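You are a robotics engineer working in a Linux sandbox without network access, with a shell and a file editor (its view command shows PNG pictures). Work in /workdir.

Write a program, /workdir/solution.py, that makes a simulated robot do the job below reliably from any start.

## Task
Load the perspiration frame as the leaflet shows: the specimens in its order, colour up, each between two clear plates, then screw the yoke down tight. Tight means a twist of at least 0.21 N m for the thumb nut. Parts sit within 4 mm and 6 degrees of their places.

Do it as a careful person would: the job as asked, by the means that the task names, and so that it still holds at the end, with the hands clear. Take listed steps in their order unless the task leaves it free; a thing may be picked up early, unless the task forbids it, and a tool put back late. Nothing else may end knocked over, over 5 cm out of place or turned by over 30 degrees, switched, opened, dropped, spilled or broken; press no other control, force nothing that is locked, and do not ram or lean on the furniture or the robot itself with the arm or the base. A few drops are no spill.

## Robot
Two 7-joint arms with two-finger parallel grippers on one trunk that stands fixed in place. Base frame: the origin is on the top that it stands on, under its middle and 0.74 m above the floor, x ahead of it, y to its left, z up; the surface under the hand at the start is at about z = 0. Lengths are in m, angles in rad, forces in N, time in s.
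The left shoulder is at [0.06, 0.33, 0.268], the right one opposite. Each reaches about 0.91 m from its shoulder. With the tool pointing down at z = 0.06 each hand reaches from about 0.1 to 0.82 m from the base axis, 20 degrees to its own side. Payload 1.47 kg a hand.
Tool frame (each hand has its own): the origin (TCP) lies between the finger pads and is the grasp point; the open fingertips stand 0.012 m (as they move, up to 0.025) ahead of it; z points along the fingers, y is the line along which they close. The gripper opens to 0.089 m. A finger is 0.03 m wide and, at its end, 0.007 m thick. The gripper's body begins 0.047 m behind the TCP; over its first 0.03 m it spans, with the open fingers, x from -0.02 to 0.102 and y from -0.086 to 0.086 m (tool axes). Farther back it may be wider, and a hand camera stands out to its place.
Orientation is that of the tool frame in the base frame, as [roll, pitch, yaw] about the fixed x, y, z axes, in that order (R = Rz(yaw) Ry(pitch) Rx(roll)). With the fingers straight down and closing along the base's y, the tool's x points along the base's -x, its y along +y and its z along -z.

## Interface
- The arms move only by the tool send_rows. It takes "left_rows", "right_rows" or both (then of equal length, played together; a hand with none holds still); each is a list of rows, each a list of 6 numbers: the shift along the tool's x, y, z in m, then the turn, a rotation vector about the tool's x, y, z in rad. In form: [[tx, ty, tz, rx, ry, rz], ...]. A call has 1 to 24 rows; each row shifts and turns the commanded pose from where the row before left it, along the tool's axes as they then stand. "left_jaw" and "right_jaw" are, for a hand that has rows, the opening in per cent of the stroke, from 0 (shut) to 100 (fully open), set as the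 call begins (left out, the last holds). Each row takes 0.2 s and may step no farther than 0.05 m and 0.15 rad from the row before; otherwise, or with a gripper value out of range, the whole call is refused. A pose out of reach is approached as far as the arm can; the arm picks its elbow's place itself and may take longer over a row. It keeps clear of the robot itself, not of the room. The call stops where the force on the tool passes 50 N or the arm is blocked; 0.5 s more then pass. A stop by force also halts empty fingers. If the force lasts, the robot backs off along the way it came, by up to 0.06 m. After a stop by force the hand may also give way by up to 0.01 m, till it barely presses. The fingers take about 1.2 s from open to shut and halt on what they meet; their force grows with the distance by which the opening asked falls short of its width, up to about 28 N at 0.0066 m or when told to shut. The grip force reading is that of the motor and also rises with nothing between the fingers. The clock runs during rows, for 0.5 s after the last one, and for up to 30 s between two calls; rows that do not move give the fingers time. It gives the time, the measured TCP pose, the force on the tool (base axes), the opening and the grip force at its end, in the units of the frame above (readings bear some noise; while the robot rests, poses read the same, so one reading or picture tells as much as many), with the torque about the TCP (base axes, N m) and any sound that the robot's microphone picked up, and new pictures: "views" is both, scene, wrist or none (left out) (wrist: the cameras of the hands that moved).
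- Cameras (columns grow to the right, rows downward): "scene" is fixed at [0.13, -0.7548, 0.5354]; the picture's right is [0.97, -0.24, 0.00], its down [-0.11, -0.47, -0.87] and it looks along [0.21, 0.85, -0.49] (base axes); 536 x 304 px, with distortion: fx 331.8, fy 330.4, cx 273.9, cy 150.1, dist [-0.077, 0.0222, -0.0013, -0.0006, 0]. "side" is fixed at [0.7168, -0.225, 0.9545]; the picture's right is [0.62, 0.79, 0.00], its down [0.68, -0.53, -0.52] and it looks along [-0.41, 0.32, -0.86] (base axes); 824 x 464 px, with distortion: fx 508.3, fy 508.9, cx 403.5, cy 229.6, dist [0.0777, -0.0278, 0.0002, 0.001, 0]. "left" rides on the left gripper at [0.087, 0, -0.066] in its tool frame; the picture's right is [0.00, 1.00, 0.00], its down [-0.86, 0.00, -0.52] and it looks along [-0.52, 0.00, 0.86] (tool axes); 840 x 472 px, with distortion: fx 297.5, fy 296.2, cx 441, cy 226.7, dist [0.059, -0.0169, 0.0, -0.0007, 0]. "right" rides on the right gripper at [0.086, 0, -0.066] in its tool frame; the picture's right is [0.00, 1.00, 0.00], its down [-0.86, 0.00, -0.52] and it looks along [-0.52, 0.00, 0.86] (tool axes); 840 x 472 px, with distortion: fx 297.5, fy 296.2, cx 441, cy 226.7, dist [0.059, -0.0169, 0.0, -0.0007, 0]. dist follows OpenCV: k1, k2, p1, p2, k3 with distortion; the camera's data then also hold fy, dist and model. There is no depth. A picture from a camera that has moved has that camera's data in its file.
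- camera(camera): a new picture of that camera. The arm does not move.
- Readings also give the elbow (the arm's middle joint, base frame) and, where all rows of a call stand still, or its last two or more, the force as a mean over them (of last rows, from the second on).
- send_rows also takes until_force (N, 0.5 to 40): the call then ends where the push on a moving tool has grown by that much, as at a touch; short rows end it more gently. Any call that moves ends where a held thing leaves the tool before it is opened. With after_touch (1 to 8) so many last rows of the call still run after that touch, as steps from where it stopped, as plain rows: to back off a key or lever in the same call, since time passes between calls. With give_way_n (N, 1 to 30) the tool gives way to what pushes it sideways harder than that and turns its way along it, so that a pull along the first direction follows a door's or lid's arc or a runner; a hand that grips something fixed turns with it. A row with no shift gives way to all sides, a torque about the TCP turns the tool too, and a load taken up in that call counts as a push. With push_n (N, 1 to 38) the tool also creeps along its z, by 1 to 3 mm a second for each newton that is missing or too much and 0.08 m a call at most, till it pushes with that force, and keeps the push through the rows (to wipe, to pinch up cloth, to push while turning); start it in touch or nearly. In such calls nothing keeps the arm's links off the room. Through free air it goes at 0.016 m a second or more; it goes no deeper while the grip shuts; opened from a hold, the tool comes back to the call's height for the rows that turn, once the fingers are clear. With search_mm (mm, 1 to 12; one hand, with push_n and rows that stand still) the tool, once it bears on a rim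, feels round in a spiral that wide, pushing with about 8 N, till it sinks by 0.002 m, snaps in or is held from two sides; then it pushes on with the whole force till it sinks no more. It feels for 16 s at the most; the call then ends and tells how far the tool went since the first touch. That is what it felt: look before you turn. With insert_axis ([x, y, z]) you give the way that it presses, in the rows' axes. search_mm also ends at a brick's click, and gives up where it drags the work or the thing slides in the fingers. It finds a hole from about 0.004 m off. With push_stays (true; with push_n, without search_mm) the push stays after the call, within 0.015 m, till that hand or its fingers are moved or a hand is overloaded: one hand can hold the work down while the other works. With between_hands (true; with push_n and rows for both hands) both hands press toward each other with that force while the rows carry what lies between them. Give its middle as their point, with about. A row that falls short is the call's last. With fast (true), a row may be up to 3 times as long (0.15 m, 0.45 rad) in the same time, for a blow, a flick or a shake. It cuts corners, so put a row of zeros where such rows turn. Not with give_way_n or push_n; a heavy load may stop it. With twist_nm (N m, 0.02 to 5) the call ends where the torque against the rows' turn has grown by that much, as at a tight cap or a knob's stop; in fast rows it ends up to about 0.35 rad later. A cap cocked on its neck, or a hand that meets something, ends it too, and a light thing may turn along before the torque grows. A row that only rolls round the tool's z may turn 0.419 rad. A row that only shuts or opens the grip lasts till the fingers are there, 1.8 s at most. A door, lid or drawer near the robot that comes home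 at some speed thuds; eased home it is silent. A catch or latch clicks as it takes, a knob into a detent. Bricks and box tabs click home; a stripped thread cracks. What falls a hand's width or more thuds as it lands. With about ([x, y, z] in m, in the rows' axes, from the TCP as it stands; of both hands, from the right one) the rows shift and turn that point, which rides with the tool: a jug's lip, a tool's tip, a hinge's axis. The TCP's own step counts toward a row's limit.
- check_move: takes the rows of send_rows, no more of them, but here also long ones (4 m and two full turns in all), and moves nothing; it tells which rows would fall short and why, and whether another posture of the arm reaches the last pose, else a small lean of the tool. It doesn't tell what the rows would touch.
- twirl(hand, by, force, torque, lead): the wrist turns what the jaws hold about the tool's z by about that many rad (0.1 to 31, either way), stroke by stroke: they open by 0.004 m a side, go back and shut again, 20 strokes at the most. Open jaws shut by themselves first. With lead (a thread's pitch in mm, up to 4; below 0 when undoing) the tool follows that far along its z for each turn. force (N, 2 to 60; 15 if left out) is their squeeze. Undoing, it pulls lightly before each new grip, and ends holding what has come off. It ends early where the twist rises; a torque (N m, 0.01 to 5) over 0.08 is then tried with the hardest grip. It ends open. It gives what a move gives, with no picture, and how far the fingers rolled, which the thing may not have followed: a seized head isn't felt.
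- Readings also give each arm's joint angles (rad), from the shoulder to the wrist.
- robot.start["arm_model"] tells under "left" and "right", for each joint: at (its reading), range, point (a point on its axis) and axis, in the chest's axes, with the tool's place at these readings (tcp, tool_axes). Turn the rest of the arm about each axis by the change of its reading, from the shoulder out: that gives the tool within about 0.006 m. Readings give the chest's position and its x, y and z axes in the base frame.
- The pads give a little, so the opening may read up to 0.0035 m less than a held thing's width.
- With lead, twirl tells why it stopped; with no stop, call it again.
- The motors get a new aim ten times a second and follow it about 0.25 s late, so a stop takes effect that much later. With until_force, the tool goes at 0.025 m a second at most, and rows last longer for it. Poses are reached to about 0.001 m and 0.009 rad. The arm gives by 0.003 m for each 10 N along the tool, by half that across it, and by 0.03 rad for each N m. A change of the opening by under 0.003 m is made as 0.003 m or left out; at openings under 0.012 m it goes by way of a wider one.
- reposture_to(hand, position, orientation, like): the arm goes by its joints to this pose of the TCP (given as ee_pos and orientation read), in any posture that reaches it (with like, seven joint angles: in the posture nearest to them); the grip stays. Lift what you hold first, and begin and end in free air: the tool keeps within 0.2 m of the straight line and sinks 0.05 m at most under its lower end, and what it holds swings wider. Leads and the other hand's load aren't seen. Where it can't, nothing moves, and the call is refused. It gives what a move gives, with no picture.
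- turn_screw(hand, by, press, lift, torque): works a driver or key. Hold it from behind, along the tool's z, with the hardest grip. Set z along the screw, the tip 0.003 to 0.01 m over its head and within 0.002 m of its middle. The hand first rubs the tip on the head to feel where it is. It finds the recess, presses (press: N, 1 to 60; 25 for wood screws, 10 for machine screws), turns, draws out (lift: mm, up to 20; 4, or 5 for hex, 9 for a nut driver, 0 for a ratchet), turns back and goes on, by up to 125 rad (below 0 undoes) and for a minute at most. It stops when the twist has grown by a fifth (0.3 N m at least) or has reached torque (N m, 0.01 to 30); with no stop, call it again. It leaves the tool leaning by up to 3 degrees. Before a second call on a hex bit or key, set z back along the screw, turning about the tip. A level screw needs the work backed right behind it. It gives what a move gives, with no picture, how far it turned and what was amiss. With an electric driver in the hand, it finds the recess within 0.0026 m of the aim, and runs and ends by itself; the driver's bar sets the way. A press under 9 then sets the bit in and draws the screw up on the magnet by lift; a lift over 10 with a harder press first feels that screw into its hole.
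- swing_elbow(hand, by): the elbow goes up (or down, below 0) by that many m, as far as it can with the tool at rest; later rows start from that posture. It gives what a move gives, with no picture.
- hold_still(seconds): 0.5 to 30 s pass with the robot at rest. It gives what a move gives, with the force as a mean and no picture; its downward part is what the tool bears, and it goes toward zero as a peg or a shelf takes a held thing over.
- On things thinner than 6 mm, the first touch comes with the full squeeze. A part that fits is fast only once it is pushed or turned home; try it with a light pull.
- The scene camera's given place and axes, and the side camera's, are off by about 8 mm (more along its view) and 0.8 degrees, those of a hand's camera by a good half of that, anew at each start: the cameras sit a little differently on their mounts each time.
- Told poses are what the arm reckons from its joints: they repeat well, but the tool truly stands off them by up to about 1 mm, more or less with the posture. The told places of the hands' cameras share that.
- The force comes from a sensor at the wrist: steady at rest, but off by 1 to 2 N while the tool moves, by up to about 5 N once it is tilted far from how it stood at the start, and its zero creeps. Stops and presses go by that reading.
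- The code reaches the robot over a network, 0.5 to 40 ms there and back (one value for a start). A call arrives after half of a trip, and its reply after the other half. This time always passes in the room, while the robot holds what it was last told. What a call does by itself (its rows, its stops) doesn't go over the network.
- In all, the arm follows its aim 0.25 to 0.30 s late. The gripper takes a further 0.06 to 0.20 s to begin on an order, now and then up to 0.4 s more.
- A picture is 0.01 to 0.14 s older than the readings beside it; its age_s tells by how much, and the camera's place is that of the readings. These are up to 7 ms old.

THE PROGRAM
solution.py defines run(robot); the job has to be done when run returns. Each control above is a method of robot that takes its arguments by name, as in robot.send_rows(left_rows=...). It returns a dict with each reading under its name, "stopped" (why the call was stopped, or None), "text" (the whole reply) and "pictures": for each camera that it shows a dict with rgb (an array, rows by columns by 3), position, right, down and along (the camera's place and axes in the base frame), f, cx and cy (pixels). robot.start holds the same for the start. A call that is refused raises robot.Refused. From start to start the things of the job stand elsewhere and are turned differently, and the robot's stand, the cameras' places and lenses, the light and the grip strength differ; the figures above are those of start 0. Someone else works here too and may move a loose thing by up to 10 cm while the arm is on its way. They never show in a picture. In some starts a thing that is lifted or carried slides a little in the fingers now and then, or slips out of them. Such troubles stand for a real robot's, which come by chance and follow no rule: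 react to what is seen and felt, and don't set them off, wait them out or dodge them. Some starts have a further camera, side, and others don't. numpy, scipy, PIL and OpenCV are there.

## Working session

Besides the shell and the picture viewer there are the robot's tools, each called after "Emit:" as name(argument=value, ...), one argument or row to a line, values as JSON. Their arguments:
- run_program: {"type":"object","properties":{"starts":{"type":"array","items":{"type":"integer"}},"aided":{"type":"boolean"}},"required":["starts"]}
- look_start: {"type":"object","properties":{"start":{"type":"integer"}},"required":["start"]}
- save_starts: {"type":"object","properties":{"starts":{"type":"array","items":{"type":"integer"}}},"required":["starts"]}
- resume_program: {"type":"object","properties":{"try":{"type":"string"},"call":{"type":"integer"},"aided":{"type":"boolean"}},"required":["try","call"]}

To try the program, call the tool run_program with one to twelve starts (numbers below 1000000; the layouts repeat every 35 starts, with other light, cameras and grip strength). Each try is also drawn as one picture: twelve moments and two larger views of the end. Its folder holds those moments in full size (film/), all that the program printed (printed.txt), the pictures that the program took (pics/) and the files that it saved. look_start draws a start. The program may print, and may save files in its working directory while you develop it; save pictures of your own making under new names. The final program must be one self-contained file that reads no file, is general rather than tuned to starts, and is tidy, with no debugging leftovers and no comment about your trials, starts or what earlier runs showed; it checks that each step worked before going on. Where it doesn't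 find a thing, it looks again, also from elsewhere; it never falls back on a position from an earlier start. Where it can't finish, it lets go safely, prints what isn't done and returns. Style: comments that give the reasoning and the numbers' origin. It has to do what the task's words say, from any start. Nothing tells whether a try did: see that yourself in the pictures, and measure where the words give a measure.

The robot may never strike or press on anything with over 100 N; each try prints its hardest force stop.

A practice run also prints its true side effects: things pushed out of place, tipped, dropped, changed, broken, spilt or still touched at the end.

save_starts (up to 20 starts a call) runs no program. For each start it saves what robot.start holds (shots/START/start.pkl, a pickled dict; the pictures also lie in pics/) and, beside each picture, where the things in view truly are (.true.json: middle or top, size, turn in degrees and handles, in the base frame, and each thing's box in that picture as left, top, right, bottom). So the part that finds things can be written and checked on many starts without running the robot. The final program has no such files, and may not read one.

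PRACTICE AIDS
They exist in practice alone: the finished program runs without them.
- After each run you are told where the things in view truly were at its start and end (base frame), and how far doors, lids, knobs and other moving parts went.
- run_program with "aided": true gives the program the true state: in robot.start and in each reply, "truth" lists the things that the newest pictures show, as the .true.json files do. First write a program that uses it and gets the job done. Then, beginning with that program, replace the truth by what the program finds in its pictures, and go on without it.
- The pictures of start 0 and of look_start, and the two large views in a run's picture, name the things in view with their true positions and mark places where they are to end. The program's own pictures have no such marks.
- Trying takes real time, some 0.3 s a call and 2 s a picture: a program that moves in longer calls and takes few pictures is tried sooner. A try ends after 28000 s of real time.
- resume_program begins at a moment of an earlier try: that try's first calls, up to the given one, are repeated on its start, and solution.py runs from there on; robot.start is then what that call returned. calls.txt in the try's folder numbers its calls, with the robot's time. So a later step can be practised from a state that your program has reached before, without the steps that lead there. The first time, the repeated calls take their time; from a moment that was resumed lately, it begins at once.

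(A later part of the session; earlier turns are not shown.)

```bash
cd /workdir; sed -n 286,296p dev/p3_job.py; echo ......; sed -n 560,1092p dev/p3_job.py | head -c 29000
```

```text
        """Find a part that may lie anyhow round a place, and put it first on the list."""
        views = list(self.views_of(self.handiest(place), place))
        others = [part.box for part in self.parts if part.kind is kind]
        hints, by_frame = list(hints), np.linalg.norm((place - self.frame[:3, 3])[:2]) < 0.25
        if by_frame:
            any(self.check_frame(view) for view in views)
            seats = [(0, 0, self.stack)]
            if kind is NUT:
                seats = [(x, 0, STUD_TOP - LEAD_IN) for x in (STUD_X, -STUD_X) if x not in self.nuts]
            hints += [self.frame @ make_pose(seat) for seat in seats]
        if kind is PLATE and self.laid:
......
        near = [other for other in self.parts if other.kind is part.kind
                and np.linalg.norm(other.place - part.place) < 0.015]
        self.parts = [other for other in self.parts if other not in near]
        if near or len(self.known(part.kind)) < self.wanted[part.kind]:
            self.find_fallen(part.kind, part.place, [other.pose for other in near + [part]])

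    def free_room(self, place):
        """How far it is from a place to the nearest thing on the top."""
        things = [part for part in self.parts] + [Part(FRAME, self.frame)]
        gaps = [np.linalg.norm(np.maximum(0, np.abs(apply(inverse(thing.pose), np.r_[place[:2], 0])[:2])
                                          - (thing.kind.length / 2, thing.kind.width / 2)))
                for thing in things]
        return min(self.bare(place), *gaps)

    def bare_spots(self, arm, room):
        """A few places with so much bare top all round, or nearly, handy for this arm and for one
        that works at the frame."""
        servers = [one for one in self.pilot.arms if self.serves(one)]
        spots = [np.r_[arm.around(radius, bearing), 0] for radius in np.arange(0.245, 0.66, 0.0225)
                 for bearing in arm.outward * np.arange(-1.2, 1.3, 0.06)]
        rooms = [min(self.free_room(spot), room) for spot in spots]
        spots = [spot for spot, left in zip(spots, rooms) if left > max(rooms) - 0.015]
        spots.sort(key=lambda spot: np.linalg.norm(spot - arm.pose[:3, 3]) + self.strain(arm, spot)
                   + min(2, *(self.strain(one, spot) for one in servers))
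                   - 40 * min(self.free_room(spot), room))
        chosen = []
        for spot in spots:
            if len(chosen) < 5 and all(np.linalg.norm(spot - other) > 0.08 for other in chosen):
                chosen.append(spot)
        return chosen

    def put_down(self, arm, tool):
        """Lower a held part till it or the fingers touch, and let go. Returns its pose."""
        kind = arm.load
        lowest = Part(kind, tool @ arm.grip).box[:, 2].min()
        self.pilot.run(arm, [shifted(tool, z=0.025 - min(lowest, 0))])
        arm.feel_down(tool, 0.002)
        pose = arm.pose @ arm.grip
        log('  NOTE set aside', six(pose)[:3], arm.pose[2, 3])  #DBG
        arm.load = None
        arm.set_gap(kind.width + 2 * SPARE_GAP)
        return pose

    def set_aside(self, arm, overturned=False):
        """Put a held part on the bare top, where it comes to lie flat. The hand leans so as to
        hold it level, as far as the camera lets it. Returns the place."""
        kind, lean = arm.load, np.clip(-np.arcsin(arm.grip[0, 2]), -0.9, 0.15)
        tools = [drawn_back(hand_pose(*spot[:2], -0.002, heading(arm.pose) + turn, lean),
                            fingertip(kind.width))
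                 for spot in self.bare_spots(arm, kind.length / 2 + 0.035)
                 for turn in (0, 1.3, -1.3)]
        tools = [tool for tool in tools if self.elbow_room(tool, STROKE) > 0.005]
        tool = tools[self.go(arm, [[at_height(tool, TRAVEL_Z), tool] for tool in tools])]
        pose = self.put_down(arm, tool)
        self.lift(arm)
        flat = flat_pose(*pose[:2, 3], 0, heading(pose))
        if pose[2, 2] > np.cos(0.1) and pose[2, 3] < 0.005:
            self.parts.insert(0, Part(kind, flat, 1.0, True, overturned))
        else:
            self.find_fallen(kind, pose[:3, 3], [flat])
        return pose[:3, 3]

    def turn_over(self, arm):
        """Lay a held part on its other face. It is put down and pinched anew by the lower edge
        of the fingertips, the hand leaning as far as it can, and then the hand leans the other
        way. That stands a specimen on end, 18 degrees past upright, to fall over; pinched 25 mm
        off its middle, it stands so high that the camera clears the top. A nut is too low for
        that, so it takes two quarter turns, and waits on its rim between the open fingers."""
        kind, ways = arm.load, []
        gap = kind.width + SPARE_GAP
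        edges = [(0.025, 0, -0.925), (0.025, 0.082, 0.96)]      # ahead of the spot, height, lean
        if kind is NUT:
            edges = [(0.002, 0, -0.925), (0, 0.014, 0.55), (-0.001, 0.006, -0.925), (0, 0.014, 0.55)]
        for spot, yaw in itertools.product(self.bare_spots(arm, 0.12), np.arange(12) * np.pi / 6):
            ahead = np.r_[direction(yaw), 0]
            under_hand = spot + np.outer(np.linspace(-0.13, 0.15, 8), ahead)
            under_wrist = spot + np.outer(np.linspace(-0.25, 0.27, 8), ahead)
            room = min(0.05, *map(self.free_room, under_hand))
            if not Part(FRAME, self.frame).covers(under_wrist, 0.07).any():
                down = hand_pose(*spot[:2], fingertip(kind.width) - 0.002, yaw)
                ways.append((room, [at_height(down, TRAVEL_Z), down] + [
                    on_edge(spot + x * ahead + (0, 0, z), yaw, lean, kind.width)
                    for x, z, lean in edges]))
        ways = [way for _, way in sorted(ways, key=lambda entry: -entry[0])[:10]]
        _, down, *turns = ways[self.go(arm, ways)]
        pose = self.put_down(arm, down)
        self.parts.insert(0, Part(kind, pose, 1.0, True, True))
        self.pilot.run(arm, [shifted(down, z=0.05), shifted(turns[0], z=0.03)], gap=gap)
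        arm.feel_down(shifted(turns[0], z=-0.004), 0.002)
        arm.move([drawn_back(arm.target, fingertip(kind.width) - fingertip(gap) - 0.0005)])
        for number, (take, stand) in enumerate(zip(turns[::2], turns[1::2])):
            if number:
                self.pilot.run(arm, [take])
            log('  NOTE turn over', six(take), six(inverse(take) @ arm.pose)[:3], arm.joints, view=self.look(arm))  #DBG
            arm.set_gap(kind.width - SQUEEZE)
            log('  NOTE gap', arm.gap * 1000, arm.force)  #DBG
            if not arm.holds():
                break
            with contextlib.suppress(Trouble):      # should it slip, it is looked for all the same
                self.pilot.run(arm, [at_height(take, stand[2, 3] + 0.02), shifted(stand, z=0.012)])
                arm.feel_down(stand, 0.002)
            log('  NOTE stand', arm.gap * 1000, six(inverse(stand) @ arm.pose)[:3], arm.joints, view=self.look(arm))  #DBG
            arm.set_gap(gap + SPARE_GAP * (kind is not NUT))
        self.lift(arm, turns[-1][2, 3] + 0.1)
        self.parts.pop(0)
        self.find_fallen(kind, pose[:3, 3])
        return pose[:3, 3]

    def draw_near(self, part):
        """Slide a part that no hand can pinch toward the shoulder, along its rails if it is on
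        them. A neighbour that is in the way is put aside first."""
        kind, arm = part.kind, min(self.pilot.arms, key=lambda arm: self.strain(arm, part.place))
        if not arm.calibrated:
            self.calibrate(arm)
        self.parts.remove(part)
        part = self.find_fallen(kind, part.place, [part.pose])
        if part is None:
            return
        place, (radius, bearing) = part.place, arm.polar(part.place)
        inward, on_rails = bearing + np.pi, place[2] > RACK_TOP - 0.003
        if on_rails:
            inward += wrap(2 * (heading(part.pose) + np.pi / 2 - inward)) / 2
        way = np.outer(np.arange(0.01, 0.3, 0.002), np.r_[direction(inward), 0])
        shift = next((step for step in way if arm.polar(place + step)[0] < FAR + 0.005), None)
        if shift is None or radius < FAR - 0.02:
            raise Trouble(f"the {kind.name} is out of reach")
        for other in (other for its in KIT if its is not kind for other in self.known(its)):
            if arm.polar(other.place)[0] < radius - 0.02 and other.covers(
                    np.linspace(place, place + shift, 9), kind.width / 2 + SPARE_GAP).any():
                part.fallen = not on_rails
                self.set_aside(self.fetch(other.kind))
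                return
        self.slide(arm, part, shift, inward, on_rails)

    def slide(self, arm, part, shift, inward, on_rails):
        """A hand that leans, with its camera on top, reaches 0.87 m with the lower edge of its
        fingertips. Between the rails they hook the part's far side. Elsewhere they press on it
        and take it along, but on rails no farther than they must, since the rack comes too."""
        kind, ahead = part.kind, np.r_[direction(inward), 0]
        spot = part.place - (kind.width / 2 + 0.012) * ahead - (0, 0, 0.003)
        beyond = arm.polar(spot)[0] - 0.87
        hooks = on_rails and beyond < 0
        if hooks:
            stroke = shift + 0.008 * ahead
        else:
            spot = part.place + (0, 0, kind.thickness)
            stroke = shift = min(beyond + 0.004, 0.04) * ahead if on_rails else shift
        gap, options = 0.0 if kind is NUT else 0.02, []
        for lean in (0.5, 0.7, 0.85):
            tool = on_edge(spot, inward, -lean, gap)
            options.append([shifted(tool, *(0.03 * ahead + (0, 0, 0.1))), shifted(tool, z=0.018),
                            tool, shifted(tool, *stroke)])
        _, above, tool, _ = options[self.go(arm, options, gap)]
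        log('  NOTE slide', kind.name, hooks, shift * 1000, six(tool), arm.joints, truth=(kind, part.pose))  #DBG
        self.pilot.run(arm, [above])
        # Leaning, the sensor reads up to 5 N off; what it reads in free air is added.
        pressing = {"push_n": float(np.clip(4 + arm.force[2], 1, 12)),
                    "insert_axis": (-tool[2, :3]).tolist()}
        touched = arm.feel_down(shifted(tool, z=0 if hooks else -0.006), 0.002)
        way = between(arm.pose, shifted(arm.pose, *stroke), 0.005, ROW_TURN)
        if hooks:
            # Leaning fingers would wedge the part down on the rails and drag the rack along, so
            # they rise a little in each short push, and back off after it.
            for pose in way:
                push, back = shifted(pose, z=0.0012), shifted(pose, *(-0.003 * ahead))
                arm.move([push, push, back], until_force=8)
        elif touched:
            arm.send(as_rows(arm.pose, way), **pressing)
        log('    slid', touched, six(arm.pose)[:3], arm.force)  #DBG
        self.pilot.run(arm, [shifted(arm.pose, z=0.02),
                             shifted(arm.pose, *(0.03 * ahead + (0, 0, 0.1)))])
        carried = [other for other in self.parts if on_rails and not hooks and other.place[2] > 0.009
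                   and np.linalg.norm(np.cross(other.place - part.place, ahead)) < 0.02]
        for moved in set(carried + [part]):
            moved.pose, moved.fallen, moved.score = shifted(moved.pose, *shift), False, 1.0

    # ---- making room

    def hemmed_in(self, frame):
        """By how much the frame is too close to a column for an upright hand to work in it."""
        places = apply(frame, [(0, 0, 0), (STUD_X, 0, 0), (-STUD_X, 0, 0)])
        return max(need - arm.polar(place)[0] for arm in self.pilot.arms
                   for place, need in zip(places, (NEAR + 0.01, NEAR - 0.01, NEAR - 0.01)))

    def towed(self, x, way):
        """The frame's poses, at every centimetre, as it trails behind the stud at x."""
        stud, yaw = apply(self.frame, (x, 0, 0))[:2], heading(self.frame)
        while True:
            stud = stud + 0.01 * direction(way)
            yaw += np.sign(x) * np.sin(way - yaw) * 0.01 / TRAIL
            yield flat_pose(*(stud - x * direction(yaw)), 0, yaw)

    def tows(self):
        """Straight pulls (stud, direction, length) that slide the frame over bare top to where
        it is less hemmed in, the best first. What was seen of the frame itself spoils the map
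        of the top round where it was found."""
        box = corners(FRAME.length, FRAME.width, 0, 0)[[0, 2, 6, 4, 0]]
        outline = np.vstack([np.linspace(a, b, 9) for a, b in zip(box, box[1:])])
        ranked = []
        for x, way in itertools.product((STUD_X, -STUD_X), np.arange(0, 2 * np.pi, 0.13)):
            room, best = 0.04, (10 * self.hemmed_in(self.frame), 0)
            for length, pose in zip(np.arange(0.01, 0.2, 0.01), self.towed(x, way)):
                points = apply(pose, outline)
                room = min([room, *map(self.bare, points[~self.first_seen.covers(points, 0.025)])])
                if room < 0.01:
                    break
                best = min(best, (10 * max(0, self.hemmed_in(pose)) + length + 4 * (0.04 - room),
                                  length))
            if best[1]:
                ranked.append((best[0], x, way, best[1]))
        return [tow for _, *tow in sorted(ranked)]

    def make_room(self):
        """Slide the frame away from a column. It is wider than the gripper opens, so it is towed
        by a stud, which takes some 20 N. The pads face the way of the pull, and hold the stud
        as low as the gripper's body lets them."""
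        gap = 0.008 + 2 * SPARE_GAP
        for (x, way, length), arm in itertools.product(self.tows(), self.pilot.arms):
            pull = np.r_[length * direction(way), 0]
            tools = [hand_pose(*apply(self.frame, (x, 0, 0))[:2], 0.051, way + turn)
                     for turn in (np.pi / 2, -np.pi / 2)]
            ways = [[at_height(tool, TRAVEL_Z), tool, shifted(tool, *pull),
                     at_height(shifted(tool, *pull), TRAVEL_Z)] for tool in tools]
            if arm.polar(tools[0][:3, 3])[0] > 0.2 and self.pilot.in_reach(arm, ways, gap):
                break
        else:
            return
        if not arm.calibrated:
            self.calibrate(arm)
        tool = tools[self.go(arm, ways, gap)]
        self.check_frame(self.look(arm))
        tool = make_pose(apply(at_height(self.frame, tool[2, 3]), (x, 0, 0)), tool[:3, :3])
        self.pilot.run(arm, [at_height(tool, STUD_TOP + 0.035)])
        if not arm.feel_down(tool, 0.005):
            arm.set_gap(0)
            log('  NOTE frame gap', arm.gap, arm.force, x, np.degrees(wrap(way - heading(self.frame))), length)  #DBG
            if arm.gap > 0.004:
                line = between(arm.pose, shifted(arm.pose, *pull), 0.005, ROW_TURN)
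                arm.send(as_rows(arm.pose, line), until_force=40)
                arm.target = arm.pose       # it lags under the pull
            log('  NOTE frame moved', arm.gap, arm.force, six(inverse(tool) @ arm.pose))  #DBG
            poses = self.towed(x, way)
            for _ in range(round(np.linalg.norm((arm.pose - tool)[:2, 3]) / 0.01)):
                self.frame = next(poses)
            arm.set_gap(gap)
        self.lift(arm)
        self.find_frame()
        log('  NOTE hemmed', self.hemmed_in(self.frame))  #DBG

    # ---- setting down

    def measure_load(self, view):
        """Measure a part in the fingers, and hide it from the view. Edges behind it can pass
        for its own, so it is taken to have slid only if that fits clearly better."""
        arm, kind = view.arm, view.arm.load
        turn = 0 if kind is NUT else 0.01
        pose, support = measure(view, kind, view.tool @ arm.grip, (.003, 0, 0, 0, 0, 0),
                                (0, .001, .0007, .005, .005, turn))
        slid, better = measure(view, kind, view.tool @ arm.grip, (.012, 0, .004, 0, 20 * turn, 0),
                               (0, .002, 0, .01, .02, 2 * turn))
        log('  aim', round(support, 2), six(inverse(view.tool @ arm.grip) @ pose), round(better, 2), six(inverse(view.tool @ arm.grip) @ slid), truth=(kind, slid if better > support + 0.15 else pose))  #DBG
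        if better > support + 0.15:
            pose, support = slid, better
        view.hide(apply(pose, corners(kind.length + 0.004, kind.width + 0.004, 0,
                                      kind.thickness + 0.002)))
        if support > 0.8 * SURE:
            arm.grip = inverse(view.tool) @ pose

    def over_frame(self, arm, x):
        """Carry a part over its place. It and the frame are measured in one picture there, so
        that what is left of the camera's error cancels. Returns its seat, in the frame's axes."""
        nut = arm.load is NUT
        seats = [flat_pose(x, 0, STUD_TOP if nut else self.stack, turn)
                 for turn in (nut_turns(x) if nut else (0, np.pi))]
        ways = [[self.frame @ pose @ inverse(arm.grip)
                 for pose in (at_height(seat, STUD_TOP + (0.02 if nut else 0.012)), seat)]
                for seat in seats]
        seat = seats[self.go_to_turn(arm, ways) if nut else self.go(arm, ways)]
        if not arm.holds():
            raise Dropped(f"the {arm.load.name} is no longer in the fingers")
        view = self.look(arm)
        self.measure_load(view)
        if not (self.check_frame(view) or self.confirmed):
            raise Trouble("the frame isn't where it was")
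        return seat

    def ease_down(self, arm, seat, rims):
        """Lower a held part onto its seat; returns whether it got there. Past the rims (the
        tops of studs and pins) it goes in steps of 1.2 mm, which build up 4 N at the most, and
        the force is read at rest, where it is good to 0.3 N. The posts' tapered tips push the
        part the way it has to go. Arm and camera together may err by 4 mm in height."""
        line, z, floor, stopped = seat, STUD_TOP + 0.004, seat[2, 3], None
        tool = lambda: self.frame @ at_height(line, z) @ inverse(arm.grip)
        self.pilot.run(arm, [tool()], step=0.01)
        rest = arm.force, arm.torque
        for _ in range(70):
            ahead = [z - rim - 0.002 for rim in (*rims, floor + 0.002) if z > rim - 0.005]
            step = np.clip(min(ahead, default=0), 0.0012, 0.006)
            push, twist = ((self.frame @ seat)[:3, :3].T @ (now - then)
                           for now, then in zip((arm.force, arm.torque), rest))
            aside = np.array([push[0], push[1], twist[2] / STUD_X])
            size, borne = np.linalg.norm(aside), push[2] > 1.5 or bool(stopped)
            if size > 1 or borne: log('    z %.1f' % (1000 * z), push, twist, six(inverse(seat) @ line)[[0, 1, 5]])  #DBG
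            if borne and z < floor + 0.005 and (size < push[2] or stopped or z < floor - 0.002):
                return True
            if size > max(1.0, 0.5 * push[2]):
                shift = 0.0005 * aside / size
                line = line @ flat_pose(*shift[:2], 0, shift[2] / STUD_X)
                z -= 0 if borne or size > 2.5 else 0.0012
            elif borne:         # square on top of a post; the torque tells on which side
                away = (np.sign(twist[1]), 0) if z > PIN_TOP + 0.005 else (0, -np.sign(twist[0]))
                line, z = line @ make_pose((*0.0008 * np.array(away), 0)), z + 0.0024
            else:
                z -= step
            if z < floor - 0.007 or np.linalg.norm((line - seat)[:2, 3]) > 0.0035:
                break
            stopped = arm.move([tool()], until_force=12)
        log('  NOTE not seated', z - floor, six(inverse(seat) @ line))  #DBG
        return False

    def seat(self, arm):
        """Set a held part on the stack, and let go."""
        kind = arm.load
        rims = [] if kind in SPECIMENS else [STUD_TOP] if kind is YOKE else [STUD_TOP, PIN_TOP]
        for _ in range(3):
            seat = self.over_frame(arm, 0)
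            if self.ease_down(arm, seat, rims):
                log('  lowered', six(inverse(self.frame @ seat) @ arm.pose @ arm.grip))  #DBG
                self.let_go(arm, kind)
                return
            self.lift(arm)
        raise Trouble(f"the {kind.name} doesn't go into the frame")

    # ---- checking and mending

    def unlay(self, pose=None):
        """Count the top part of the stack as one that has to be picked up again."""
        kind = self.laid.pop()
        self.wanted[kind] += 1
        pose = self.frame @ make_pose((0, 0, self.stack)) if pose is None else pose
        self.parts.insert(0, Part(kind, pose, 2.0, fallen=True))

    def inspect(self, arm):
        """See that the top specimen lies in its place, under a plate or not. If it doesn't,
        clear the way to it. The posts hold all other parts to within 1 mm."""
        count = max((n for n, kind in enumerate(self.laid) if kind in SPECIMENS), default=None)
        if count is None or PRESSURE_PLATE in self.laid:
            return
        for view in itertools.chain([self.look(arm)], self.views_of(arm, self.frame[:3, 3])):
            self.check_frame(view)
            place = self.frame @ make_pose((0, 0, self.level(count)))
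            pose, support = measure(view, self.laid[count], place, (.012, .011, 0, 0, 0, .2),
                                    (0, 0, .001, 0, 0, 0))
            off = np.linalg.norm((pose - place)[:2, 3]), abs(wrap(heading(pose) - heading(place)))
            log('  inspect', round(support, 2), six(inverse(place) @ pose), truth=(self.laid[count], pose))  #DBG
            if support > SURE:
                break
        if support > SURE and off[0] < 0.003 and off[1] < np.radians(4):
            return
        log('  RECOVER specimen is off')  #DBG
        if len(self.laid) > count + 1:
            self.unlay()
            self.set_aside(self.fetch(PLATE))
        self.unlay(pose)
        if support < SURE:
            self.find_fallen(self.parts.pop(0).kind, place[:3, 3])

    def lay(self):
        """Fetch the next part and put it on the stack."""
        kind = self.plan[len(self.laid)]
        log('LAY', kind.name)  #DBG
        fell_in = [part for part in self.known(kind) if self.is_seated(part) and not part.overturned]
        if fell_in:
            self.parts.remove(fell_in[0])
            arm = self.handiest(self.frame[:3, 3])
        else:
            arm = self.fetch(kind)
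            self.seat(arm)
        log('  laid', *['NOTE fell in'] * bool(fell_in), truth=(kind, self.frame @ make_pose((0, 0, self.stack))), view=self.look(arm))  #DBG
        self.laid.append(kind)
        self.wanted[kind] -= 1
        self.confirmed = False
        self.inspect(arm)

    def recover(self, trouble):
        """Come back to a known state: empty hands up, and the frame and any lost part found."""
        print(f"{trouble}; looking again")
        for arm in self.pilot.arms:
            kind, place = arm.load, arm.pose[:3, 3]
            if kind and (isinstance(trouble, Dropped) or not arm.holds()):
                log('  DROPPED', kind.name, six(arm.pose)); dump(self)  #DBG
                self.let_go(arm, kind)
                self.find_fallen(kind, place)
                return
            self.free_hand(arm)
        self.find_frame()

    # ---- the nuts

    def start_nut(self, x):
        """Fetch a nut and set it on a stud. Its bore has a chamfer, which centres it from 1.5 mm
        off if the hand presses and gives way; from farther off it has to be felt for."""
        log('LAY nut')  #DBG
        arm = self.fetch(NUT)
        for _ in range(3):
            seat = self.over_frame(arm, x)
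            tool = self.frame @ seat @ inverse(arm.grip)
            self.pilot.run(arm, [shifted(tool, z=0.006)])
            if arm.feel_down(shifted(tool, z=-LEAD_IN - 0.004), 0.0012):
                for way in ({"give_way_n": 1.5, "push_n": 8}, {"search_mm": 3, "push_n": 6}):
                    arm.send([STILL] * 10, **way)
                    off = arm.pose[:3, 3] - tool[:3, 3]
                    log('  nut', list(way)[0], off * 1000, truth=(NUT, arm.pose @ arm.grip))  #DBG
                    if abs(off[2] + LEAD_IN) < 0.6 * LEAD_IN and np.hypot(*off[:2]) < 0.005:
                        arm.load, self.confirmed = None, False
                        self.nuts[x], self.wanted[NUT] = 0.0, self.wanted[NUT] - 1
                        self.turn_nut(arm, x, 2.0, SNUG)
                        return
            self.pilot.run(arm, [shifted(arm.pose, z=0.02)])
        raise Trouble("the nut doesn't go onto its stud")

    def turn_nut(self, arm, x, angle, torque):
        """Turn the nut between the fingers and leave it. Returns whether it rose to torque."""
        start = arm.pose
        bears = arm.twirl(angle, torque)
        self.nuts[x] += arm.readings["fingers rolled"]
        log('  twirl', x, torque, bears, arm.readings['fingers rolled'], arm.readings['strokes'], round(self.nuts[x], 1))  #DBG
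        route = [shifted(arm.pose, z=0.025)]
        if not arm.accepts(route):      # the camera may have come round under a shoulder
            route = [at_height(start, arm.pose[2, 3] + rise) for rise in (0, 0.025)]
            arm.set_gap(NUT.width + SPARE_GAP)
        self.pilot.run(arm, route, gap=NUT.width + SPARE_GAP)
        return bears

    def grip_nut(self, x):
        """Bring the open fingers round the nut on a stud. Returns the arm, and the nut's height
        over the yoke as it is seen."""
        z = max(STUD_TOP - LEAD_IN - PITCH * self.nuts[x] / (2 * np.pi), self.stack)
        stud = apply(self.frame, (x, 0, z))
        nuts = [self.frame @ flat_pose(x, 0, z, turn) for turn in nut_turns(x)]
        tools = [pinch(Part(NUT, nut), 0) for nut in nuts]
        arm = min(self.pilot.arms, key=lambda arm: self.strain(arm, stud) + 2 * (
            not self.serves(arm)) + np.linalg.norm(arm.pose[:3, 3] - stud) + (not arm.calibrated))
        if not arm.calibrated:
            self.calibrate(arm)
        nut = nuts[self.go_to_turn(arm, [[shifted(tool, z=0.025), tool] for tool in tools],
                                   NUT.width + SPARE_GAP)]
        view = self.look(arm)
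        pose, support = measure(view, NUT, nut, (.004, .004, .005, 0, 0, 0))
        log('  on stud', round(support, 2), 'h %.1f' % (1000 * (pose[2, 3] - self.stack)), six(inverse(nut) @ pose)[:3], truth=(NUT, pose))  #DBG
        if support > SURE:
            self.pilot.run(arm, [shifted(pinch(Part(NUT, pose), 0), z=0.015)])
            if not arm.feel_down(pinch(Part(NUT, pose), 0), 0.004):
                return arm, pose[2, 3] - self.frame[2, 3] - self.stack
        raise Trouble("a nut isn't found on its stud")

    def screw_down(self):
        """The yoke rocks on the pressure plate's bosses, so the nuts are brought down together:
        each by count to within a turn of the yoke, then by turns, until neither goes on."""
        free_run = 2 * np.pi * (STUD_TOP - LEAD_IN - self.stack) / PITCH - 6
        for x in sorted(self.nuts, key=self.nuts.get, reverse=True):
            while self.nuts[x] < free_run - 1:
                if self.turn_nut(self.grip_nut(x)[0], x, min(15, free_run - self.nuts[x]), SNUG):
                    break
        firm = []
        for _ in range(24):
            x = min((x for x in self.nuts if x not in firm), key=self.nuts.get)
            before, (arm, height) = self.nuts[x], self.grip_nut(x)
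            bears = self.turn_nut(arm, x, 3.0, TIGHT)
            if bears and height > 0.004:
                raise Trouble("a nut binds before it reaches the yoke")
            # A nut that goes on may have taken the load off the other.
            firm = (firm if self.nuts[x] - before < 1 else []) + [x] * bears
            if len(firm) == 2:
                self.tight = True
                log('  end', view=self.look(arm))  #DBG
                return
        raise Trouble("the nuts don't come tight")

    # ---- the whole

    def step(self):
        if self.frame is None:
            self.survey()
        elif not self.plan:
            self.plan = [kind for specimen in self.read_leaflet() for kind in (PLATE, specimen)]
            self.plan += [PLATE, PRESSURE_PLATE, YOKE]
        elif self.hemmed_in(self.frame) > 0.02 and self.moves < 4 and not self.nuts:
            self.moves += 1
            self.make_room()
        elif self.laid != self.plan:
            self.lay()
        elif len(self.nuts) < 2:
            self.start_nut(next(x for x in (STUD_X, -STUD_X) if x not in self.nuts))
        else:
            self.screw_down()
        dump(self)  #DBG

    def work(self):
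        """Sixteen steps do the job; the rest are for making up what goes wrong. It gives up
        after eight failures in a row."""
        trouble, failures = None, 0
        for _ in range(60):
            try:
                if trouble:
                    self.recover(trouble)
                self.step()
                trouble, failures = None, 0
                if self.tight:
                    return
            except (Trouble, self.robot.Refused) as error:
                trouble, failures = error, failures + 1
                log('  NOTE', error)  #DBG
                SPY.troubles += not isinstance(error, Dropped)  #DBG
                if SPY.troubles > 5: raise  #DBG
                if failures == 8 or self.frame is None or isinstance(error, Missing):
                    raise
        raise Trouble("the stack doesn't stay as it is laid")

    def withdraw(self):
        """Put down what is held, and take both hands away."""
        for arm in self.pilot.arms:
            try:
                self.free_hand(arm)
                self.pilot.park(arm)
            except (Trouble, self.robot.Refused) as error:
                print(f"The {arm.side} hand stays where it is: {error}")
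```

```bash
cd /workdir; sed -n 1092,1200p dev/p3_job.py; tail -n 25 dev/p3_job.py; cat dev/main_final.py dev/main_dev.py; cat tools/sumr.py | head -60
```

```text
                         + ["fit a thumb nut"] * (2 - len(self.nuts)) + ["tighten the nuts"])
                if self.tight:
                    return
            except (Trouble, self.robot.Refused) as error:
                trouble, failures = error, failures + 1
                log('  NOTE', error)  #DBG
                SPY.troubles += not isinstance(error, Dropped)  #DBG
                if SPY.troubles > 5: raise  #DBG
                if failures == 8 or self.frame is None or isinstance(error, Missing):
                    raise
        raise Trouble("the stack doesn't stay as it is laid")

    def withdraw(self):
        """Put down what is held, and take both hands away."""
        for arm in self.pilot.arms:
            try:
                self.free_hand(arm)
                self.pilot.park(arm)
            except (Trouble, self.robot.Refused) as error:
                print(f"The {arm.side} hand stays where it is: {error}")

    def left_undone(self):
        if not self.plan:
            return "the whole job"
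        return ", ".join([f"lay the {kind.name}" for kind in self.plan[len(self.laid):]]
                         + ["fit a thumb nut"] * (2 - len(self.nuts)) + ["tighten the nuts"])


def run(robot):
    job = Job(robot)
    try:
        job.work()
    except (Trouble, robot.Refused) as error:
        print(f"Stopped: {error}. Not done: {job.left_undone()}.")
    job.withdraw()

def run(robot):
    robot=Spy(robot); drive(robot,Job(robot))
import sys,glob,re
for pat in sys.argv[1:]:
  for d in sorted(glob.glob('/workdir/runs/'+pat+'_start*')):
    L=(open(d+'/log.txt').read()+open(d+'/printed.txt').read()).split('\n'); print('==',d.split('/')[-1],sum('LAY' in l for l in L),'lays',L[-2][:120])
    last=''
    for l in L:
        if 'LAY' in l: last=l
        hit=re.search(r'DROP|TROUBLE|Error|failed|stopped: (?!the twist)|sound|survey.*\(|search|RECOVER|NOTE|IK',l)
        m=re.search(r'\]\s+(size|aim|frame|on stud) (?:[a-z ]*?)(\d\.\d+)',l)
        if m and float(m[2])<0.6: hit=True
        m=re.search(r'aim \S+ \[(.*?)\]',l)
        if m and max(abs(float(x)) for x in m[1].split())>2.5: hit=True
        m=re.search(r'laid \| true \[(.*?)\] foot (\S+) yaw (\S+)',l)
        if m and (max(abs(float(x)) for x in m[1].split())>2 or abs(float(m[2]))>1.6 or abs(float(m[3]))>2): hit=True
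        m=re.search(r'lowered \[(.*?)\]',l)
        if m and abs(float(m[1].split()[2]))>3: hit=True
        if hit:
            if last: print('   ',last); last=''
            print('   ',l[:170])
```

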